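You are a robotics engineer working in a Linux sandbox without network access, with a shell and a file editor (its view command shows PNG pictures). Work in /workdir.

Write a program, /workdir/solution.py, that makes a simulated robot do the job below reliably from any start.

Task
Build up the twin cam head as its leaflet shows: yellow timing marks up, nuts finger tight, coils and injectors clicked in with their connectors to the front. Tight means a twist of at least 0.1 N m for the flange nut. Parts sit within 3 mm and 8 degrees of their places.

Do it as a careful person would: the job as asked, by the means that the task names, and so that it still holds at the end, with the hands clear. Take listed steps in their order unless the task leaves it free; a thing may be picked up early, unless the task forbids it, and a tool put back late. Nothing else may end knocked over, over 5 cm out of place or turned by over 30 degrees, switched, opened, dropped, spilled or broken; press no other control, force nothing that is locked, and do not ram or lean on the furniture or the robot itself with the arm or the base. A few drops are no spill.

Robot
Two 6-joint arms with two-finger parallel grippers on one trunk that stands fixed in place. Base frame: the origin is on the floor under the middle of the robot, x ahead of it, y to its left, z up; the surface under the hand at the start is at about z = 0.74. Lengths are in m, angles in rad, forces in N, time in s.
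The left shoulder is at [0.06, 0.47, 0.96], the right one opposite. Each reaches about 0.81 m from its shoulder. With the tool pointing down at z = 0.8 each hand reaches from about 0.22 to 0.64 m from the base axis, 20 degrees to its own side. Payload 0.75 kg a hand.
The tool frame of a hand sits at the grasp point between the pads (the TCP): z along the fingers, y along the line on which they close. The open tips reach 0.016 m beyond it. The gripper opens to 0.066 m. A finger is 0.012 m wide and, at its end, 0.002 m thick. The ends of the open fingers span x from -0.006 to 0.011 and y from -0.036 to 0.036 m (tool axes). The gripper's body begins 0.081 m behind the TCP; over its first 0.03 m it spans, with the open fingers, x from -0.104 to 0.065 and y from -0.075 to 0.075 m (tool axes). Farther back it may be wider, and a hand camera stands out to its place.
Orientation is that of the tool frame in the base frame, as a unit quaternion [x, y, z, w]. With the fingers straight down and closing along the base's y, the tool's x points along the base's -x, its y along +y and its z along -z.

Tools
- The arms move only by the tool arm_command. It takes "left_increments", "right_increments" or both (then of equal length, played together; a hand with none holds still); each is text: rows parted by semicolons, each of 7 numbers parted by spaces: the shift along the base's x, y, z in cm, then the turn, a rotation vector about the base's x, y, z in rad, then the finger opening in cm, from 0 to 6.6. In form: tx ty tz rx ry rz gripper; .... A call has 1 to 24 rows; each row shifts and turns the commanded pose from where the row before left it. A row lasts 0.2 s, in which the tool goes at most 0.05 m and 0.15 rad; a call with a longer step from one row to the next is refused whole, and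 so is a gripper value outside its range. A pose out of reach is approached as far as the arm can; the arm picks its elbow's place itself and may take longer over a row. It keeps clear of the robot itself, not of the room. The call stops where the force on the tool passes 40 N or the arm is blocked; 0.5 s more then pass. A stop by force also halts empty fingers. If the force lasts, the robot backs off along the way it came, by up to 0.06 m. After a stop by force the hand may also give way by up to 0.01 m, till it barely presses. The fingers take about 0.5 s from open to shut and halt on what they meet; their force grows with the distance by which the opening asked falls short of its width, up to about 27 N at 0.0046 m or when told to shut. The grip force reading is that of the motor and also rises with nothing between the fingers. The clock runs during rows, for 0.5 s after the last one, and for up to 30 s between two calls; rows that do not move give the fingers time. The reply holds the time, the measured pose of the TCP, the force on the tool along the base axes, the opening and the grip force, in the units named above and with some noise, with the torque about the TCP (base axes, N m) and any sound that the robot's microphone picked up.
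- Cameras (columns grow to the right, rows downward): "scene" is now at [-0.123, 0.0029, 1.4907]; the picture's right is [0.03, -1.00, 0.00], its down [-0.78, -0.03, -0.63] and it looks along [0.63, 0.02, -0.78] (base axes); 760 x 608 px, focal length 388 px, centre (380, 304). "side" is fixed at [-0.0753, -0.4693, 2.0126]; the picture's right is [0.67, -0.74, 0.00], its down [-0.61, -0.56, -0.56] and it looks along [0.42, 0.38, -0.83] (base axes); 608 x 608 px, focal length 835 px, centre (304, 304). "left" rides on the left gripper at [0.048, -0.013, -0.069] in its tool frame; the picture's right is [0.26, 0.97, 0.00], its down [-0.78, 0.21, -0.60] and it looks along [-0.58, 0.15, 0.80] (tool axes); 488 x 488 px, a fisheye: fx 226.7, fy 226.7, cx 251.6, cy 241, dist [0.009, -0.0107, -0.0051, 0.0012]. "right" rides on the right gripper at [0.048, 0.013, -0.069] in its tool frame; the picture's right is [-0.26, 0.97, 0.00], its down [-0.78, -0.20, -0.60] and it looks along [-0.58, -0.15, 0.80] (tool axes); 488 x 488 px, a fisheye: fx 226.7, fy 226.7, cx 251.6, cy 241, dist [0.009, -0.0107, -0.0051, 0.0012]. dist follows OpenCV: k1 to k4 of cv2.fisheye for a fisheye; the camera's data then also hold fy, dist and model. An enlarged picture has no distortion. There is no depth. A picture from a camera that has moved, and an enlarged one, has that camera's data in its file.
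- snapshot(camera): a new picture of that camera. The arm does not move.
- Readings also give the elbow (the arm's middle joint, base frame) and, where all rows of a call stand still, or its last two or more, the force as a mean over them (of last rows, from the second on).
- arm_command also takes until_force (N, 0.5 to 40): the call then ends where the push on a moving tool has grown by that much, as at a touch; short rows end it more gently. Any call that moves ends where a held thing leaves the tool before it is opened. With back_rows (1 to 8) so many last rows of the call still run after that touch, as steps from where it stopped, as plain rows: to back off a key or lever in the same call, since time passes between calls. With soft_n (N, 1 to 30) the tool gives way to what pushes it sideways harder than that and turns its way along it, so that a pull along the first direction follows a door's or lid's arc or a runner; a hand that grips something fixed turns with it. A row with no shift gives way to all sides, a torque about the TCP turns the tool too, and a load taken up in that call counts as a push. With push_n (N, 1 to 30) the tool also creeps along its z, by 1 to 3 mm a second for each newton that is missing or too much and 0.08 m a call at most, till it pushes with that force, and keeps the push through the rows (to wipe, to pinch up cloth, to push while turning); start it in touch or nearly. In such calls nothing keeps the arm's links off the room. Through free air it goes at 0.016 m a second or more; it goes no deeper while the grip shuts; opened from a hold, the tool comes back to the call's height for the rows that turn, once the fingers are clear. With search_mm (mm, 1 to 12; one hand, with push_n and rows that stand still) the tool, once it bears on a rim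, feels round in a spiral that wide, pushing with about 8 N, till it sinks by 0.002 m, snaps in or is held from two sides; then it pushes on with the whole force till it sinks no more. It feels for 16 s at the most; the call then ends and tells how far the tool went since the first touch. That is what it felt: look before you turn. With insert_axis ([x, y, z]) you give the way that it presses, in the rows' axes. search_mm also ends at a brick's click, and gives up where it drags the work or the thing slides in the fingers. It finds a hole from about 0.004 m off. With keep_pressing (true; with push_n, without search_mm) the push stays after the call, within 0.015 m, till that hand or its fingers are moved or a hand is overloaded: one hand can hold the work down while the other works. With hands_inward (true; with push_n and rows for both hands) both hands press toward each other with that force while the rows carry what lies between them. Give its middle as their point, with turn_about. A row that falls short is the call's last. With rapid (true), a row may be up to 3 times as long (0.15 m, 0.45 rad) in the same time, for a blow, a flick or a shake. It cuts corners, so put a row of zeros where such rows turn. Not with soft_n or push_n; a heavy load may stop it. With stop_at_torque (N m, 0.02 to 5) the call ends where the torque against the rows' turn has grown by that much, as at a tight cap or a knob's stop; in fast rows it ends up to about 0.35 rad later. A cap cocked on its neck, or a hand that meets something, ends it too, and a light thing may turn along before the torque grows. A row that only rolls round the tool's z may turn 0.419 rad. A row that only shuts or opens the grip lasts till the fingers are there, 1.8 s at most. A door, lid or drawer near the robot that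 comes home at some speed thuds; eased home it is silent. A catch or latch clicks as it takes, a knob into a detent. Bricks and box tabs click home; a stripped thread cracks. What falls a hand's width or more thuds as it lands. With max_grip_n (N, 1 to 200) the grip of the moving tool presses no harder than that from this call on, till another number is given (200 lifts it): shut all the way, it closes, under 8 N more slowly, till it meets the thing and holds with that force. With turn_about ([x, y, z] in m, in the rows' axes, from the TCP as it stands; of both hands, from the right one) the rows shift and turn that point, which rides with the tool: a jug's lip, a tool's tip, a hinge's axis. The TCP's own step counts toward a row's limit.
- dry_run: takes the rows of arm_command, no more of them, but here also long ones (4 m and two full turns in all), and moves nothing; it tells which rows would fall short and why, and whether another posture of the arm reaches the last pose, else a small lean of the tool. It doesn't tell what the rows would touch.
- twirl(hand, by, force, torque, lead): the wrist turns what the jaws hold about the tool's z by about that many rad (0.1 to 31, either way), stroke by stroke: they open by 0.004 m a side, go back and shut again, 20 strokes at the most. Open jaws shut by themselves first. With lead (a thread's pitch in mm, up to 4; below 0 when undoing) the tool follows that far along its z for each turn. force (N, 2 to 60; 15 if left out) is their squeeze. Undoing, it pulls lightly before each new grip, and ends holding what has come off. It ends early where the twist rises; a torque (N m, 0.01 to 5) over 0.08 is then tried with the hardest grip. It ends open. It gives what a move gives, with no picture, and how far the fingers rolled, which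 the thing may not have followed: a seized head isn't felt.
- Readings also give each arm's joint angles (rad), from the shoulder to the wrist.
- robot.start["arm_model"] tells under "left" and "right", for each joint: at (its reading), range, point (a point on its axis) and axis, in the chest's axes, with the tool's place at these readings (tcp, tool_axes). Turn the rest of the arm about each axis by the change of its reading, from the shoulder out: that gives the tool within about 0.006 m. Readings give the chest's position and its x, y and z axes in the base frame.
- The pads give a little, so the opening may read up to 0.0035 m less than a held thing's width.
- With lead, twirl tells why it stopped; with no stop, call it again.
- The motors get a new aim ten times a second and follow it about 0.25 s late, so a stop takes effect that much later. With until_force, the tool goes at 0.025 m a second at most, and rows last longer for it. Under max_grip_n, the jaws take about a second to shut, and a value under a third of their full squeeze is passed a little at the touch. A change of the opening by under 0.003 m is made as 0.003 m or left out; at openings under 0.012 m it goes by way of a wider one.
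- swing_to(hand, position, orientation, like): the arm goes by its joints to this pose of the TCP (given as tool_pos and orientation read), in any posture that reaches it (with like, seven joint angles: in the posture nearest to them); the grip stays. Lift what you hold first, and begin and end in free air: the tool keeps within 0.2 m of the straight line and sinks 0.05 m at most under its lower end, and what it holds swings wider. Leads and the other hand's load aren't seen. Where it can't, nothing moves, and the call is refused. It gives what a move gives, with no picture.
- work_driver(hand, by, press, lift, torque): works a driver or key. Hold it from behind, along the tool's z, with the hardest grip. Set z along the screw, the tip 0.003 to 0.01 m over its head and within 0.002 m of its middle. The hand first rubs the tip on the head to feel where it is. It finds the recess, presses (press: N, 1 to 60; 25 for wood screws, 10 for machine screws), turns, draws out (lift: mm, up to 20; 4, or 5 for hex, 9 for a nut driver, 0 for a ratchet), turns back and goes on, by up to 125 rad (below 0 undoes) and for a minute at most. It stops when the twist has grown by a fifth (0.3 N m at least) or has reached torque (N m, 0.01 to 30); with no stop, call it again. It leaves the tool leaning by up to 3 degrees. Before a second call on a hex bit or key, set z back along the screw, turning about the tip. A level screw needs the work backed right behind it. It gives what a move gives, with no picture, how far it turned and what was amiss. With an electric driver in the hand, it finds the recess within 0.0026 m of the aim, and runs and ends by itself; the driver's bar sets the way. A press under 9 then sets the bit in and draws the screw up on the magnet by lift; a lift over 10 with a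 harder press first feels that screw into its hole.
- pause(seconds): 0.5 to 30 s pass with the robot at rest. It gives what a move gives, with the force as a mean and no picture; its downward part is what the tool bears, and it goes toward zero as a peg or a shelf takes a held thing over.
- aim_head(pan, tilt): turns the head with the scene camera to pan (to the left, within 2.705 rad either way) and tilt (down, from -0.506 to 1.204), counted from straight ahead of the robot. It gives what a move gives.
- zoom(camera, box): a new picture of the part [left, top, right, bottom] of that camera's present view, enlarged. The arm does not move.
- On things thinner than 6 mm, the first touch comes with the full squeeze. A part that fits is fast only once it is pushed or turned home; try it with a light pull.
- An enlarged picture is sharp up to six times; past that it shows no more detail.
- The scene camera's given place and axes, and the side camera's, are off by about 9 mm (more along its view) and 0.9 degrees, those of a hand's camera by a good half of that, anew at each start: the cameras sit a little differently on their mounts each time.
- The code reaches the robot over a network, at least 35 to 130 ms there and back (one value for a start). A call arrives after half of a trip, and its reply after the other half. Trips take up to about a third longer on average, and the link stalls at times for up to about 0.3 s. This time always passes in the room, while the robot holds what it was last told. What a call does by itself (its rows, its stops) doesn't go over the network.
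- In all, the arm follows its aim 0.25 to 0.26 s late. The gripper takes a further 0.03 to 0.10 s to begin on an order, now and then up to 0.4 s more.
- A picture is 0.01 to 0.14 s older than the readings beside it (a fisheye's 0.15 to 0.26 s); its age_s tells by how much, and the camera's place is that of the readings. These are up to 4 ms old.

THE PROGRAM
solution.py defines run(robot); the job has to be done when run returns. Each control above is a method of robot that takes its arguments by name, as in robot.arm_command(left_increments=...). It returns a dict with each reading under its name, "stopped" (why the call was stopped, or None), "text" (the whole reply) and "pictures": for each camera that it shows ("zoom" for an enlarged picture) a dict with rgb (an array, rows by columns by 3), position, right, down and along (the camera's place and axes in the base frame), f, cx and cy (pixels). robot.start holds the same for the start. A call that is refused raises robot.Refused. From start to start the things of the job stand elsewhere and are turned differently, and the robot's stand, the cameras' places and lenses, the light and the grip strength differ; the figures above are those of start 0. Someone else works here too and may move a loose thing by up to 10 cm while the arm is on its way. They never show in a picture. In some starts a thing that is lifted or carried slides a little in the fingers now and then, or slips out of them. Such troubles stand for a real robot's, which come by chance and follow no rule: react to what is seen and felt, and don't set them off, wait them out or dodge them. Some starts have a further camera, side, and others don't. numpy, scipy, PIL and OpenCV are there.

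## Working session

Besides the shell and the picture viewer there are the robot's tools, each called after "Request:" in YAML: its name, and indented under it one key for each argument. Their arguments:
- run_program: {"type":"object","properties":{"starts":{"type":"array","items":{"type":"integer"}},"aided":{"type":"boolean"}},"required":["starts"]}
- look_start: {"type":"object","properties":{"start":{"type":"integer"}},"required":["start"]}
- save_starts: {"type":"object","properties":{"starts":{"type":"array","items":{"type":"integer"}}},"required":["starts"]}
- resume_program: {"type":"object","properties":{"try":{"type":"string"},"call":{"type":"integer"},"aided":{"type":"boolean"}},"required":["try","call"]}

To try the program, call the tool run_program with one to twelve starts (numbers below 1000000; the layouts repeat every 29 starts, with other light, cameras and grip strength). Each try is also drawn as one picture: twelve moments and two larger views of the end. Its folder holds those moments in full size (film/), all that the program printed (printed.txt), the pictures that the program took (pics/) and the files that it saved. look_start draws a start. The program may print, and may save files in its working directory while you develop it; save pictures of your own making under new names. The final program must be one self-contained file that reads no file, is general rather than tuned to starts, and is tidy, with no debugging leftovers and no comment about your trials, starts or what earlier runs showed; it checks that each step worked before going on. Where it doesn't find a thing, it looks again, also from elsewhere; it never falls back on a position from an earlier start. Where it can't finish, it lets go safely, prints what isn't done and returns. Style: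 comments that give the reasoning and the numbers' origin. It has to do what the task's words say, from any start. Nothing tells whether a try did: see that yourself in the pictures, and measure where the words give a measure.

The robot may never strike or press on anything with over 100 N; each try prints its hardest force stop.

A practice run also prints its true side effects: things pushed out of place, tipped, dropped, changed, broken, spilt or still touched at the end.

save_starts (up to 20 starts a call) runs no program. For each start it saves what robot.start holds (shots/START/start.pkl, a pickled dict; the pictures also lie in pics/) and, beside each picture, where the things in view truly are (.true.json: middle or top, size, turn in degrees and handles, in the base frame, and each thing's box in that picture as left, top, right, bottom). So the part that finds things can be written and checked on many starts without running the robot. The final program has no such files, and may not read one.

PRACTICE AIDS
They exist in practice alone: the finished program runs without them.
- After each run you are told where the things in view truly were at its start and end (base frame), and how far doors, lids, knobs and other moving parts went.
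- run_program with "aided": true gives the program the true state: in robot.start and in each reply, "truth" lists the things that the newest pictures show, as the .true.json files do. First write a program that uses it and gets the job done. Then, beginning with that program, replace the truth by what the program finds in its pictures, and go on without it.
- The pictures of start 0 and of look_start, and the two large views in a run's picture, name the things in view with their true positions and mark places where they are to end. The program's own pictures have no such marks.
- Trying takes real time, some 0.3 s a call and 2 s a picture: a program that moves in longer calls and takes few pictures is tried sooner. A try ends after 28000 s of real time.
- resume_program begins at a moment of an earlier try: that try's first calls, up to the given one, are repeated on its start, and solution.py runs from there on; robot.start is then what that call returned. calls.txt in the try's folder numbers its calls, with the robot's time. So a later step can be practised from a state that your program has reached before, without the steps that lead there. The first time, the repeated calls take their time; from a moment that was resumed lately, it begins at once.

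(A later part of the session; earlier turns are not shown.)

```bash
cd /workdir && ls && wc -l src/*.py exp/common.py exp/patch.py logwrap.py mk.sh && cat mk.sh
```

```text
__pycache__
an1.py
an10.py
an11.py
an12.py
an13.py
an14.py
an15.py
an2.py
an3.py
an4.py
an5.py
an6.py
an7.py
an8.py
an9.py
ansl.py
dev.py
exp
lib0.py
logwrap.py
m0.py
m1.py
m2.py
m3.py
m4.py
m5.py
m6.py
m7.py
m8.py
m9.py
mk.sh
montage.py
pics
pm.py
replay.py
runs
shots
solution.py
src
start0
t1.py
t2.py
tmp
   87 src/a_geom.py
  365 src/b_vision.py
  182 src/c_shapes.py
   58 src/d_kin.py
  372 src/e_arm.py
   34 src/f_look.py
   86 src/g_plan.py
  205 src/h_cell.py
   58 exp/common.py
   31 exp/patch.py
   39 logwrap.py
    3 mk.sh
 1520 total
#!/bin/bash
# mk.sh exp/eN.py : sources up to y_, the experiment and the logging wrapper
cd /workdir; cat src/[a-y]_*.py "$@" logwrap.py > solution.py; python3 -m py_compile solution.py
```

```bash
cd /workdir && cat src/a_geom.py src/b_vision.py
```

```text
import itertools

import cv2
import numpy as np
from scipy.linalg import block_diag
from scipy.spatial.transform import Rotation

# Lengths are in mm and angles in rad throughout; the robot's metres and centimetres
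# appear only where it is called.  A pose is a 4 x 4 matrix.
DEG = np.pi / 180
X, Y, Z = np.eye(3)


def unit(v):
    v = np.asarray(v, float)
    return v / np.maximum(np.linalg.norm(v, axis=-1, keepdims=True), 1e-12)


def rot(vector):
    return Rotation.from_rotvec(np.array(vector, float)).as_matrix()


def rotvec(matrix):
    return Rotation.from_matrix(matrix).as_rotvec()


def pose(position=(0, 0, 0), matrix=np.eye(3)):
    T = np.eye(4)
    T[:3, :3], T[:3, 3] = matrix, position
    return T


def shift(x=0.0, y=0.0, z=0.0):
    return pose((x, y, z))


def turn(vector):
    return pose(matrix=rot(vector))


def inv(T):
    return pose(-T[:3, :3].T @ T[:3, 3], T[:3, :3].T)


def apply(T, points):
    return np.asarray(points, float) @ T[:3, :3].T + T[:3, 3]


def from_six(v):
    return pose(v[:3], rot(v[3:]))


def to_six(T):
    return np.r_[T[:3, 3], rotvec(T[:3, :3])]


def yaw_of(T):
    return np.arctan2(T[1, 0], T[0, 0])


def wrap(angle, period=2 * np.pi):
    return (angle + period / 2) % period - period / 2


def lean_of(T):
    """Angle between a pose's z and the vertical."""
    return np.arccos(np.clip(T[2, 2], -1, 1))


def squared(matrix):
    """The rotation nearest to a matrix of rounded numbers."""
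    u, _, vt = np.linalg.svd(matrix)
    return u @ vt


def difference(A, B):
    """The shift and the turn, in the room's axes, that take pose B to pose A."""
    return np.r_[A[:3, 3] - B[:3, 3], rotvec(A[:3, :3] @ B[:3, :3].T)]


def moved(T, by):
    return pose(T[:3, 3] + by[:3], rot(by[3:]) @ T[:3, :3])


def about(point, angle):
    """The turn about the vertical through a point."""
    return shift(*point) @ turn(angle * Z) @ shift(*-np.array(point))


# ---------------------------------------------------------------- shapes and their fit to pictures

class Shape:
    """What a camera sees of a rigid thing: points on its sharp edges, points on the axes of
    its round faces (whose outline depends on the view) and convex solids that hide edges."""

    def __init__(self, spacing=3.0):
        self.spacing = spacing
        self.rows = []      # point, direction, length that it stands for, radius of a round face
        self.solids = []    # per solid: outward normals and offsets, middle, radius

    def line(self, a, b, radius=0.0):
        a, b = np.array(a, float), np.array(b, float)
        length = np.linalg.norm(b - a)
        n = max(2, int(round(length / self.spacing)))
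        for s in (np.arange(n) + 0.5) / n:
            for r in ((radius, -radius) if radius else (0.0,)):
                self.rows.append(np.r_[a + s * (b - a), unit(b - a), length / n, r])

    def outline(self, corners, closed=True):
        corners = list(corners)
        for a, b in zip(corners, corners[1:] + corners[:closed]):
            self.line(a, b)

    def circle(self, middle, radius, axis=Z, arc=(0, 2 * np.pi)):
        u, v = plane_axes(axis)
        span = arc[1] - arc[0]
        n = max(int(span * 2.5), int(round(span * radius / self.spacing)), 2)
        for a in arc[0] + span * (np.arange(n) + 0.5) / n:
            self.rows.append(np.r_[middle + radius * (np.cos(a) * u + np.sin(a) * v),
                                   np.cos(a) * v - np.sin(a) * u, span * radius / n, 0])

    def solid(self, ring_a, ring_b):
        """The convex body between two rings of corners, a little shrunk so that it doesn't
        hide its own visible edges."""
        a, b = np.array(ring_a, float), np.array(ring_b, float)
        corners = np.vstack([a, b])
        middle = corners.mean(0)
        normals = unit(np.vstack([np.cross(np.roll(a, -1, 0) - a, b - a),
                                  np.cross(a[1] - a[0], a[2] - a[0]), np.cross(b[1] - b[0], b[2] - b[0])]))
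        normals *= np.sign(np.sum(normals * (np.vstack([a, a[0], b[0]]) - middle), 1))[:, None]
        self.solids.append((normals, (corners @ normals.T).max(0) - 0.3, middle,
                            np.linalg.norm(corners - middle, axis=1).max()))

    def prism(self, ring, along, edges=True):
        ring = np.array(ring, float)
        self.solid(ring, ring + along)
        if edges:
            self.outline(ring)
            self.outline(ring + along)
            for p in ring:
                self.line(p, p + along)

    def box(self, xs, ys, zs, edges=True):
        self.prism(rectangle(xs, ys, zs[0]), Z * (zs[1] - zs[0]), edges)

    def slab(self, xs, ys, zs, corner):
        """A box whose upright edges are rounded: only the rim of its top is sharp."""
        for side in (0, 1):
            self.line((xs[side], ys[0] + corner, zs[1]), (xs[side], ys[1] - corner, zs[1]))
            self.line((xs[0] + corner, ys[side], zs[1]), (xs[1] - corner, ys[side], zs[1]))
        self.box(xs, ys, zs, edges=False)

    def rod(self, a, b, radius, rims=(True, True), sides=True):
        a, b = np.array(a, float), np.array(b, float)
        axis = unit(b - a)
        self.prism(polygon(a, radius, 10, axis), b - a, edges=False)
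        if sides:
            self.line(a, b, radius)
        for end, wanted in zip((a, b), rims):
            if wanted:
                self.circle(end, radius, axis)

    def done(self):
        self.rows = np.array(self.rows).reshape(-1, 8)
        return self


def plane_axes(axis):
    u = unit(np.cross(Y if abs(axis[1]) < 0.9 else Z, axis))
    return u, np.cross(axis, u)


def polygon(middle, radius, sides, axis=Z, start=0.0):
    u, v = plane_axes(axis)
    angles = start + 2 * np.pi * np.arange(sides)[:, None] / sides
    return middle + radius * (np.cos(angles) * u + np.sin(angles) * v)


def rectangle(xs, ys, z):
    return np.array([(xs[0], ys[0], z), (xs[1], ys[0], z), (xs[1], ys[1], z), (xs[0], ys[1], z)], float)


class Body:
    """A rigid thing, a hand or a camera, placed in its parent (or in the room)."""

    def __init__(self, name, T, shape=None, parent=None):
        self.name, self.T, self.shape, self.parent = name, T, shape, parent

    @property
    def world(self):
        return self.T if self.parent is None else self.parent.world @ self.T

    def rides_on(self, other):
        return self is other or (self.parent is not None and self.parent.rides_on(other))

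    def attach(self, parent):
        world = self.world
        self.parent, self.T = parent, world if parent is None else inv(parent.world) @ world


class View:
    """One picture, with the body of the camera that took it (x right, y down, z ahead)."""

    def __init__(self, picture, camera):
        self.camera = camera
        self.rgb = np.asarray(picture["rgb"])
        self.smooth = cv2.GaussianBlur(self.rgb.astype(np.float32), (0, 0), 0.7)
        self.f, self.centre = picture["f"], np.array([picture["cx"], picture["cy"]], float)
        self.dist = np.array(picture["dist"]) if picture.get("model") == "fisheye" else None
        self.size = np.array(self.rgb.shape[1::-1])

    def bent(self, angle):
        return angle * (1 + sum(k * angle ** (2 * i + 2) for i, k in enumerate(self.dist)))

    def project(self, points):
        p = apply(inv(self.camera.world), points)
        if self.dist is None:
            flat = p[..., :2] / np.maximum(p[..., 2:], 1e-3)
        else:
            off = np.maximum(np.linalg.norm(p[..., :2], axis=-1, keepdims=True), 1e-9)
            flat = p[..., :2] / off * self.bent(np.minimum(np.arctan2(off, p[..., 2:]), 1.5))
        return self.centre + self.f * flat - 0.5    # the given centre counts from the picture's corner

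    def rays(self, pixels):
        flat = (np.asarray(pixels, float) + 0.5 - self.centre) / self.f
        ahead = np.ones(flat.shape[:-1] + (1,))
        if self.dist is not None:
            angle = seen = np.linalg.norm(flat, axis=-1, keepdims=True)
            for _ in range(6):
                angle = angle + seen - self.bent(angle)
            flat, ahead = unit(flat) * np.sin(angle), np.cos(angle)
        return unit(np.concatenate([flat, ahead], -1)) @ self.camera.world[:3, :3].T

    def on_level(self, pixels, z):
        """Where these pixels' rays meet the level plane at that height."""
        eye, rays = self.camera.world[:3, 3], self.rays(pixels)
        return eye + rays * (z - eye[2]) / np.minimum(rays[..., 2:], -1e-3)

    def contains(self, pixels, margin=3):
        inside = np.all((pixels > margin) & (pixels < self.size - 1 - margin), -1)
        if self.dist is not None:       # the fisheye's picture is round
            inside &= np.linalg.norm(pixels - self.centre, axis=-1) < 0.49 * self.size[0] - margin
        return inside

    def colours(self, pixels):
        return sample(self.smooth, pixels)

    def edge_field(self, blur):
        """Each pixel's edge direction as (cos, sin) of twice its angle, so that clutter sums to zero."""
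        gx, gy = (cv2.Sobel(self.smooth, cv2.CV_32F, *order) / 8 for order in ((1, 0), (0, 1)))
        field = np.dstack([np.mean(gx * gx - gy * gy, 2), np.mean(2 * gx * gy, 2)])
        return cv2.GaussianBlur(field / (np.mean(gx * gx + gy * gy, 2, keepdims=True) + 30), (0, 0), blur)


def sample(image, pixels):
    flat = np.asarray(pixels, np.float32).reshape(-1, 2)
    padded = np.resize(flat, (len(flat) // 512 + 1, 512, 2))      # remap wants short sides
    found = cv2.remap(image, padded, None, cv2.INTER_LINEAR, borderMode=cv2.BORDER_REPLICATE)
    return found.reshape(padded.shape[0] * 512, -1)[:len(flat)].reshape(np.shape(pixels)[:-1] + (-1,))


def hidden(points, eye, bodies):
    """Which of these points some solid hides from the eye."""
    result = np.zeros(len(points), bool)
    for body in bodies:
        back = inv(body.world)
        start, local = apply(back, eye), apply(back, points)
        way = local - start
        towards = unit(way)
        for normals, offsets, middle, radius in body.shape.solids:
            miss = np.sum((middle - start) ** 2) - (towards @ (middle - start)) ** 2
            near = np.flatnonzero((miss < radius ** 2) & ~result)
            if len(near):
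                rate = way[near] @ normals.T
                cross = (offsets - normals @ start) / np.where(np.abs(rate) < 1e-9, 1e-9, rate)
                enter = np.maximum(np.where(rate < 0, cross, 0).max(1), 0)
                leave = np.minimum(np.where(rate < 0, 1, cross).min(1), 1)
                result[near] = enter < leave
    return result


def edge_points(body, view, rows):
    """The edge points of these rows of a shape, and their directions, in the room."""
    T = body.world
    points, directions = apply(T, rows[:, :3]), rows[:, 3:6] @ T[:3, :3].T
    if rows[:, 7].any():        # a round face's outline lies where the line of sight grazes it
        to_eye = view.camera.world[:3, 3] - points
        to_eye -= directions * np.sum(to_eye * directions, 1, keepdims=True)
        radius = rows[:, 7:8]
        sine = np.clip(radius / np.maximum(np.linalg.norm(to_eye, axis=1, keepdims=True), 1e-6), -1, 1)
        points = points + radius * (sine * unit(to_eye) + np.sqrt(1 - sine ** 2) * np.cross(directions, unit(to_eye)))
    return points, directions


class Edges:
    """The edges of one body that one view should show, and where the picture has them."""

    def __init__(self, view, body, obstacles):
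        self.view, self.body = view, body
        points, _ = edge_points(body, view, body.shape.rows)
        self.index = np.flatnonzero(view.contains(view.project(points)))
        self.index = self.index[~hidden(points[self.index], view.camera.world[:3, 3], obstacles)]
        self.rows = body.shape.rows[self.index]

    def place(self):
        self.points, directions = edge_points(self.body, self.view, self.rows)
        self.pixels = self.view.project(self.points)
        step = (self.view.project(self.points + 0.1 * directions) - self.pixels) / 0.1
        self.along = unit(step)
        self.across = self.along[:, ::-1] * (1, -1)
        # Points less than 5 px apart tell the same, so they share one vote.
        self.share = np.minimum(np.linalg.norm(step, axis=1) * self.rows[:, 6] / 5, 1)

    def contrast(self, reach):
        """The change of colour across each edge, at whole pixels out to the reach."""
        steps = np.arange(-reach - 1, reach + 2)[None, :, None, None]
        sides = np.array([-1.5, 0, 1.5])[None, None, :, None]
        spots = self.pixels[:, None, None] + steps * self.across[:, None, None] + sides * self.along[:, None, None]
        profile = self.view.colours(spots).mean(2)
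        return np.linalg.norm(profile[:, 2:] - profile[:, :-2], axis=2) / np.sqrt(3)

    def match(self, doubt):
        """Pair each point with the picture's clearest edge within about `doubt` pixels."""
        self.place()
        reach = int(2 * doubt) + 2
        c = self.contrast(reach)
        left, mid, right = c[:, :-2], c[:, 1:-1], c[:, 2:]
        offsets = np.arange(1 - reach, reach) + 0.5 * (left - right) / np.minimum(left - 2 * mid + right, -1e-6)
        strength = np.where((mid >= left) & (mid > right), np.clip((mid - 4) / 20, 0, 1), 0)   # grain reaches 4
        merit = strength * np.exp(-0.5 * np.minimum((offsets / doubt) ** 2, 50))
        best = (np.arange(len(c)), merit.argmax(1))
        self.offset = np.where(strength[best] > 0, offsets[best], 0)
        self.strength = strength[best]
        self.target = self.pixels + self.offset[:, None] * self.across

    def votes(self, within=1.0):
        """How much of the expected edge length was found in place, and how much was expected."""
        return np.sum(self.share * (self.strength > 0.15) * (np.abs(self.offset) < within)), np.sum(self.share)


def as_covariance(doubts):
    doubts = np.array(doubts, float)
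    return doubts if doubts.ndim == 2 else np.diag(np.maximum(doubts, 1e-5) ** 2)


class Fit:
    """Moves the free bodies till the edges of the seen bodies lie on those in the pictures.

    `free` maps a body to its six doubts (shifts along and turns about its own axes) or to their
    covariance, which also tie it to where it was believed to be.  `doubts` is the narrowing
    search in pixels.  With `seen` None, `views` maps each view to the bodies that it shows."""

    def __init__(self, views, seen, free, obstacles=(), doubts=(6, 4, 2.5, 1.5, 1, 1), ties=None):
        self.free = {body: np.linalg.inv(as_covariance(d)) for body, d in free.items()}
        self.ties = {body: body.T.copy() for body in free} | (ties or {})
        shown = views if seen is None else dict.fromkeys(views, seen)
        for i, doubt in enumerate(doubts):
            if i in (0, len(doubts) // 2):
                self.edges = [Edges(view, body, dict.fromkeys([*bodies, *obstacles]))
                              for view, bodies in shown.items() for body in bodies]
                self.edges = [e for e in self.edges if len(e.rows)]
            for e in self.edges:
                e.match(doubt)
            for _ in range(2 if free else 0):
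                self.step(doubt)
        for e in self.edges:
            e.match(1.0)

    def step(self, doubt):
        bodies = list(self.free)
        normal = block_diag(*self.free.values())
        pull = normal @ np.concatenate([to_six(inv(b.T) @ self.ties[b]) for b in bodies])
        for e in self.edges:
            points, _ = edge_points(e.body, e.view, e.rows)
            pixels = e.view.project(points)
            slope = np.stack([np.sum((e.view.project(points + 0.05 * axis) - pixels) * e.across, 1) / 0.05
                              for axis in np.eye(3)], 1)
            miss = np.sum((e.target - pixels) * e.across, 1)
            # An edge's points err together, hence a whole pixel of noise for each.
            weight = e.share * e.strength / (1 + (miss / (0.6 * doubt)) ** 2) / max(1.0, 0.5 * doubt) ** 2
            J = np.zeros((len(points), 6 * len(bodies)))
            for k, b in enumerate(bodies):
                sign = int(e.body.rides_on(b)) - int(e.view.camera.rides_on(b))
                if sign:
                    T = b.world
                    J[:, 6 * k:6 * k + 3] = sign * slope @ T[:3, :3]
                    J[:, 6 * k + 3:6 * k + 6] = sign * np.cross(points - T[:3, 3], slope) @ T[:3, :3]
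            normal += J.T @ (J * weight[:, None])
            pull += J.T @ (weight * miss)
        covariance = np.linalg.inv(normal)
        change = covariance @ pull
        self.covariance = {b: covariance[6 * k:6 * k + 6, 6 * k:6 * k + 6] for k, b in enumerate(bodies)}
        for k, b in enumerate(bodies):
            b.T = b.T @ from_six(change[6 * k:6 * k + 6])

    def votes(self, bodies=None, view=None):
        chosen = [e.votes() for e in self.edges
                  if (bodies is None or e.body in bodies) and view in (None, e.view)]
        return np.sum(chosen, 0) if chosen else np.zeros(2)

    def quality(self, bodies=None, view=None):
        """The share of the expected edges that the pictures show in place."""
        found, expected = self.votes(bodies, view)
        return found / (expected + 3)


def sweep(view, bodies, motions, blur, obstacles=()):
    """How well the picture shows the bodies after each of these small motions in the room."""
    edges = [e for e in (Edges(view, b, list(dict.fromkeys([*bodies, *obstacles]))) for b in bodies) if len(e.rows)]
    if not edges:
        return np.zeros(len(motions))
    for e in edges:
        e.place()
    points, across, share = (np.concatenate([getattr(e, name) for e in edges]) for name in ("points", "across", "share"))
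    # 300 points spread evenly along the edges are plenty for a coarse score.
    chosen = np.searchsorted(np.cumsum(share), (np.arange(300) + 0.5) / 300 * share.sum())
    points, (nx, ny) = points[chosen], across[chosen].T
    wanted = np.stack([nx * nx - ny * ny, 2 * nx * ny], 1)
    field, scores = view.edge_field(blur), []
    for part in np.array_split(np.array(motions), len(motions) // 500 + 1):
        moved = points @ part[:, :3, :3].transpose(0, 2, 1) + part[:, None, :3, 3]
        scores.append(np.sum(sample(field, view.project(moved)) * wanted, 2).mean(1))
    return np.concatenate(scores)


def cast_about(view, bodies, mover, doubts, obstacles=(), blurs=(5, 3, 2), tries=2000):
    """Put a body or a camera's carrier in the best of many poses within its doubts.  Each round
    searches more narrowly round the winner of the last."""
    root = np.linalg.cholesky(as_covariance(doubts))
    random = np.random.default_rng(tries)
    for k, blur in enumerate(blurs):
        steps = random.normal(size=(tries >> k, 6)) @ root.T * 0.4 ** k
        steps[0] = 0
        changes = np.tile(np.eye(4), (len(steps), 1, 1))
        changes[:, :3, :3], changes[:, :3, 3] = rot(steps[:, 3:]), steps[:, :3]
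        motions = mover.world @ changes @ inv(mover.world)
        if view.camera.rides_on(mover):
            motions = np.linalg.inv(motions)
        mover.T = mover.T @ changes[np.argmax(sweep(view, bodies, motions, blur, obstacles))]


def grid(reach, step):
    line = np.arange(-(reach // step), reach // step + 0.5) * step
    return [(a, b) for a in line for b in line if np.hypot(a, b) <= reach + 1e-9]


def square_up(view, bodies, carrier, reach, obstacles=(), pixels=3.0):
    """Turn the camera's carrier about the lens, by up to that angle, till the bodies line up."""
    eye = view.camera.world
    motions = [eye @ turn((a, b, 0)) @ inv(eye) for a, b in grid(reach, pixels / view.f)]
    best = motions[np.argmax(sweep(view, bodies, motions, 0.7 * pixels, obstacles))]
    carrier.T = carrier.T @ inv(carrier.world) @ inv(best) @ carrier.world
```

```bash
cd /workdir && cat src/c_shapes.py src/d_kin.py
```

```text
# ---------------------------------------------------------------- the kit
# All sizes were measured in enlarged pictures from several sides.  The head's frame stands on
# the bench under its middle: x from inlet to exhaust, y towards the sprockets' end.

DECK = 84.0         # the face with the tappet bores
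SADDLE = 110.0      # the camshafts' axis, and the face that the bridges sit on
STUD_TIP = 137.5
WELL_TOP = 104.0    # the coils' tubes
BOSS_TOP = 63.0     # the injectors' bosses
TAPPET_HEIGHT, BRIDGE_HEIGHT, NUT_HEIGHT = 24.0, 18.0, 13.0
NUT_FLATS = 12.4
INJECTOR_LENGTH, COIL_LENGTH = 63.5, 106.1
BORES = [(x, y) for x in (45, -45) for y in (-62, -26, 26, 62)]
STUDS = [(x, y) for y in (-95, 95) for x in (70, -70)]
WELLS = [(0, -44), (0, 44)]
PORTS = [(-100.5, -44), (-100.5, 44)]
LABEL_X = 73.0      # the INLET and EXHAUST labels lie this far either side of the middle


def head_shape():
    s = Shape(4)
    s.slab((-95, 95), (-144.6, 144.6), (0, 7), 9)
    s.slab((-84.8, 84.8), (-107.8, 107.8), (7, DECK), 9)
    for x, y in BORES:
        s.circle((x, y, DECK), 15)
    for x, y in STUDS:
        s.rod((x, y, SADDLE), (x, y, STUD_TIP - 1), 4, rims=(False, False))
        s.circle((x, y, STUD_TIP), 3.1)
        s.circle((np.sign(x) * 84, np.sign(y) * 134, 11.7), 4.9)        # the plate's bolts
    for x, y in WELLS:
        s.rod((x, y, DECK), (x, y, WELL_TOP), 13.9, rims=(False, True))
        s.circle((x, y, WELL_TOP), 10.8)
    for x, y in PORTS:
        s.slab((-112.8, -80), (y - 21.9, y + 21.9), (24, BOSS_TOP), 7)
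        s.circle((x, y, BOSS_TOP), 7.2)
        s.circle((-115.5, y, 35.2), 9, X)
    for side in (-1, 1):
        s.outline(rectangle((side * LABEL_X - 8, side * LABEL_X + 8), (-38, 38), DECK))
        ys = sorted((side * 86, side * 104))        # a bearing wall with its two saddles
        s.box((-80, 80), ys, (DECK, 98), edges=False)
        for xs in ((-80, -57.6), (-32.4, 32.4), (57.6, 80)):
            s.box(xs, ys, (98, SADDLE), edges=False)
            s.outline(rectangle(xs, ys, SADDLE))
        for y in ys:
            s.line((-80, y, DECK), (-80, y, SADDLE))
    ys = (-118, -111)                               # the red plate, slotted for the camshafts' tails
    s.box((-66, 66), ys, (60, 99), edges=False)
    for xs in ((-66, -51.3), (-38.6, 38.6), (51.3, 66)):
        s.box(xs, ys, (99, 114.2), edges=False)
        s.outline(rectangle(xs, ys, 114.2))
    s.outline([(-66, -118, 114), (-66, -118, 60), (66, -118, 60), (66, -118, 114)], closed=False)
    s.outline([(-66, -111, 114), (-66, -111, 60), (-66, -118, 60)], closed=False)
    return s.done()


def tray_shape():
    s = Shape(5)
    s.slab((-52, 52), (-106, 106), (0, 6.4), 5)
    return s.done()


def stand_shape():
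    """The stand of the coils and injectors."""
    s = Shape(5)
    s.slab((-22, 22), (-106, 106), (0, 19.2), 5)
    return s.done()


def cradle_shape():
    """The cradle of the camshafts."""
    s = Shape(5)
    s.box((-55.8, 55.8), (-100, 100), (0, 3), edges=False)
    s.outline(rectangle((-55.8, 55.8), (-100, 100), 3))
    for ys in ((-100, -90), (90, 100)):
        s.box((-56, 56), ys, (3, 21), edges=False)
        for xs in ((-56, -44.6), (-19.4, 19.4), (44.6, 56)):
            s.box(xs, ys, (21, 33.8), edges=False)
            s.outline(rectangle(xs, ys, 33.8))
        for y in ys:
            s.line((-56, y, 3), (-56, y, 33.8))
    return s.done()


def tappet_shape():
    """Origin in the middle of its foot."""
    s = Shape(2.5)
    s.rod(0.7 * Z, (TAPPET_HEIGHT - 0.3) * Z, 13.95)
    s.circle(TAPPET_HEIGHT * Z, 10)         # the shim
    return s.done()


def camshaft_shape():
    """Origin in the middle of the coloured band, y towards the sprocket, z to the timing mark."""
    s = Shape(3)
    s.rod(-11 * Y, 11 * Y, 10.5)
    for side in (-1, 1):
        for a, b in ((11.5, 19.7), (32.3, 55.7), (68.3, 80)):
            s.rod(side * a * Y, side * b * Y, 10.4, rims=(False, False))
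        s.rod(side * 80 * Y, side * 84 * Y, 14.5)                               # thrust collar
        s.rod(side * 85 * Y, side * 104.6 * Y, 11.3, rims=(False, True))        # journal
        heel = [(side * 15.2 * np.cos(a), 0, 15.2 * np.sin(a)) for a in np.linspace(-2.1, 2.1, 9)]
        nose = [(side * (6.7 * np.cos(a) - 16), 0, 6.7 * np.sin(a)) for a in np.linspace(2.1, 4.18, 4)]
        for middle in (side * 26, side * 62):
            ring = np.array(heel + nose) + (middle - 6.3) * Y
            s.prism(ring, 12.6 * Y, edges=False)
            s.outline(ring)
            s.outline(ring + 12.6 * Y)
    s.rod(105 * Y, 118 * Y, 10.4, rims=(False, False))
    s.rod(118 * Y, 126 * Y, 28, rims=(False, False), sides=False)               # sprocket
    s.outline(rectangle((-3, 3), (117.7, 126.3), 29.3))                         # timing mark
    s.box((-4.1, 4.1), (-122, -108), (-10, 10))                                 # flat tail
    return s.done()


def bridge_shape():
    """Origin in the middle of its underside, x along it."""
    s = Shape(4)
    s.box((-80, 80), (-9, 9), (0, BRIDGE_HEIGHT), edges=False)
    s.outline(rectangle((-80, 80), (-9, 9), BRIDGE_HEIGHT))
    for end in (-1, 1):
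        s.circle((end * 70, 0, BRIDGE_HEIGHT), 4.3)
        s.line((end * 80, -9, 0), (end * 80, 9, 0))
        for y in (-9, 9):
            s.line((end * 80, y, 0), (end * 80, y, BRIDGE_HEIGHT))
            s.line((end * 57, y, 0), (end * 80, y, 0))
            s.line((0, y, 0), (end * 33, y, 0))
    return s.done()


def nut_shape():
    """Origin under the flange; two of its flats face along y."""
    s = Shape(1.8)
    ring = polygon(1.6 * Z, NUT_FLATS / np.sqrt(3), 6)
    rise = (NUT_HEIGHT - 1.6) * Z
    s.prism(ring, rise, edges=False)
    s.outline(ring + rise)
    for corner in ring:
        s.line(corner, corner + rise)
    s.circle(NUT_HEIGHT * Z, 4.3)
    s.rod(0 * Z, 1.5 * Z, 8.35, sides=False)
    return s.done()


def injector_shape():
    """Origin in the middle of its top; the connector points along -x."""
    s = Shape(2)
    s.rod(-10 * Z, 0 * Z, 6, rims=(False, True), sides=False)
    s.rod(-45.6 * Z, -10.4 * Z, 8.7)
    s.box((-21, -8), (-6.5, 6.5), (-26.9, -16.2))
    s.rod(-INJECTOR_LENGTH * Z, -45.6 * Z, 6.6, rims=(True, False))
    return s.done()


def coil_shape():
    """Origin in the middle of its top; the connector points along -x."""
    s = Shape(3)
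    s.box((-14.5, 14.5), (-14.5, 14.5), (-20, -0.7), edges=False)
    s.outline(rectangle((-13, 13), (-13, 13), 0))
    s.box((-29, -14.5), (-8.5, 8.5), (-16.1, -5.5))
    s.rod(-43.5 * Z, -20 * Z, 13.35, rims=(True, False))
    s.rod(-COIL_LENGTH * Z, -43.5 * Z, 10.5, rims=(True, False))
    return s.done()


def finger_shape(side):
    """The finger on that side of the hand's y; origin in the middle of its tip's inner edge."""
    def section(back):
        return np.array([(5.2 + 0.193 * back, side * 0.094 * back, -back),
                         (5.2 + 0.193 * back, side * (0.4 + 0.488 * back), -back),
                         (-5.2 - 0.339 * back, side * (0.4 + 0.488 * back), -back),
                         (-5.2 - 0.339 * back, side * 0.094 * back, -back)])
    s = Shape(2)
    tip, middle, root = section(0), section(38), section(52)
    for a, b in ((tip[1], middle[1]), (tip[3], middle[3]), (tip[0], tip[3])):
        s.line(a, b)
    for x in (2.7, -8.5):       # the window in the finger
        s.line((-1.4, side * 1.8, -17.7), (x, side * 3.8, -38))
    s.solid(tip + (0, -side * 0.4, 0.4), root + (0.6, -side * 0.4, 0))
    s.solid(root, root - 45 * Z)
    return s.done()


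# ---------------------------------------------------------------- kinematics

JOINTS = [0, 1, 3, 4, 5, 6]     # the readings list seven joints, of which this arm has six
DOWN = np.diag([-1.0, 1.0, -1.0])


def aim(azimuth, tilt=0.0):
    """Fingers closing level, tipped from straight down towards the azimuth."""
    return rot(azimuth * Z) @ rot(-tilt * Y) @ DOWN


def azimuth_of(hand):
    return np.arctan2(-hand[0, 1], hand[1, 1])


class Kinematics:
    def __init__(self, model, chest):
        self.at = np.array(model["at"])[JOINTS]
        self.low, self.high = np.array(model["range"])[JOINTS].T
        self.points = apply(chest, np.array(model["point"])[JOINTS] * 1000)
        self.axes = unit(np.array(model["axis"])[JOINTS]) @ chest[:3, :3].T
        self.crosses = np.array([np.cross(axis, np.eye(3)).T for axis in self.axes])
        self.tool = chest @ pose(np.array(model["tcp"]) * 1000, squared(np.array(model["tool_axes"]).T))
        self.shoulder = self.points[1]

    def bearing(self, point):
        return np.arctan2(*(point - self.shoulder)[1::-1])

    def chain(self, q):
        """The tool's pose at these joint angles, and a point on each joint's axis and its direction."""
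        T, points, axes = np.eye(4), [], []
        for point, axis, K, angle in zip(self.points, self.axes, self.crosses, q - self.at):
            points.append(apply(T, point))
            axes.append(T[:3, :3] @ axis)
            R = np.eye(3) + np.sin(angle) * K + (1 - np.cos(angle)) * K @ K
            T = T @ pose(point - R @ point, R)
        return T @ self.tool, np.array(points), np.array(axes)

    def forward(self, q):
        return self.chain(q)[0]

    def jacobian(self, q):
        T, points, axes = self.chain(q)
        return T, np.hstack([np.cross(axes, T[:3, 3] - points), axes]).T

    def inverse(self, goal, q):
        """Joint angles near q that reach the goal, or None."""
        q, weight = np.array(q, float), np.array([1, 1, 1, 200, 200, 200.0])
        for _ in range(60):
            T, J = self.jacobian(q)
            miss, J = weight * difference(goal, T), J * weight[:, None]
            if np.abs(miss).max() < 0.005:
                return q if np.all((q > self.low) & (q < self.high)) else None
            step = np.linalg.solve(J.T @ J + np.eye(6) * (0.01 + np.linalg.norm(miss)), J.T @ miss)
            q += step / max(1, np.abs(step).max() / 0.4)
        return None
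```

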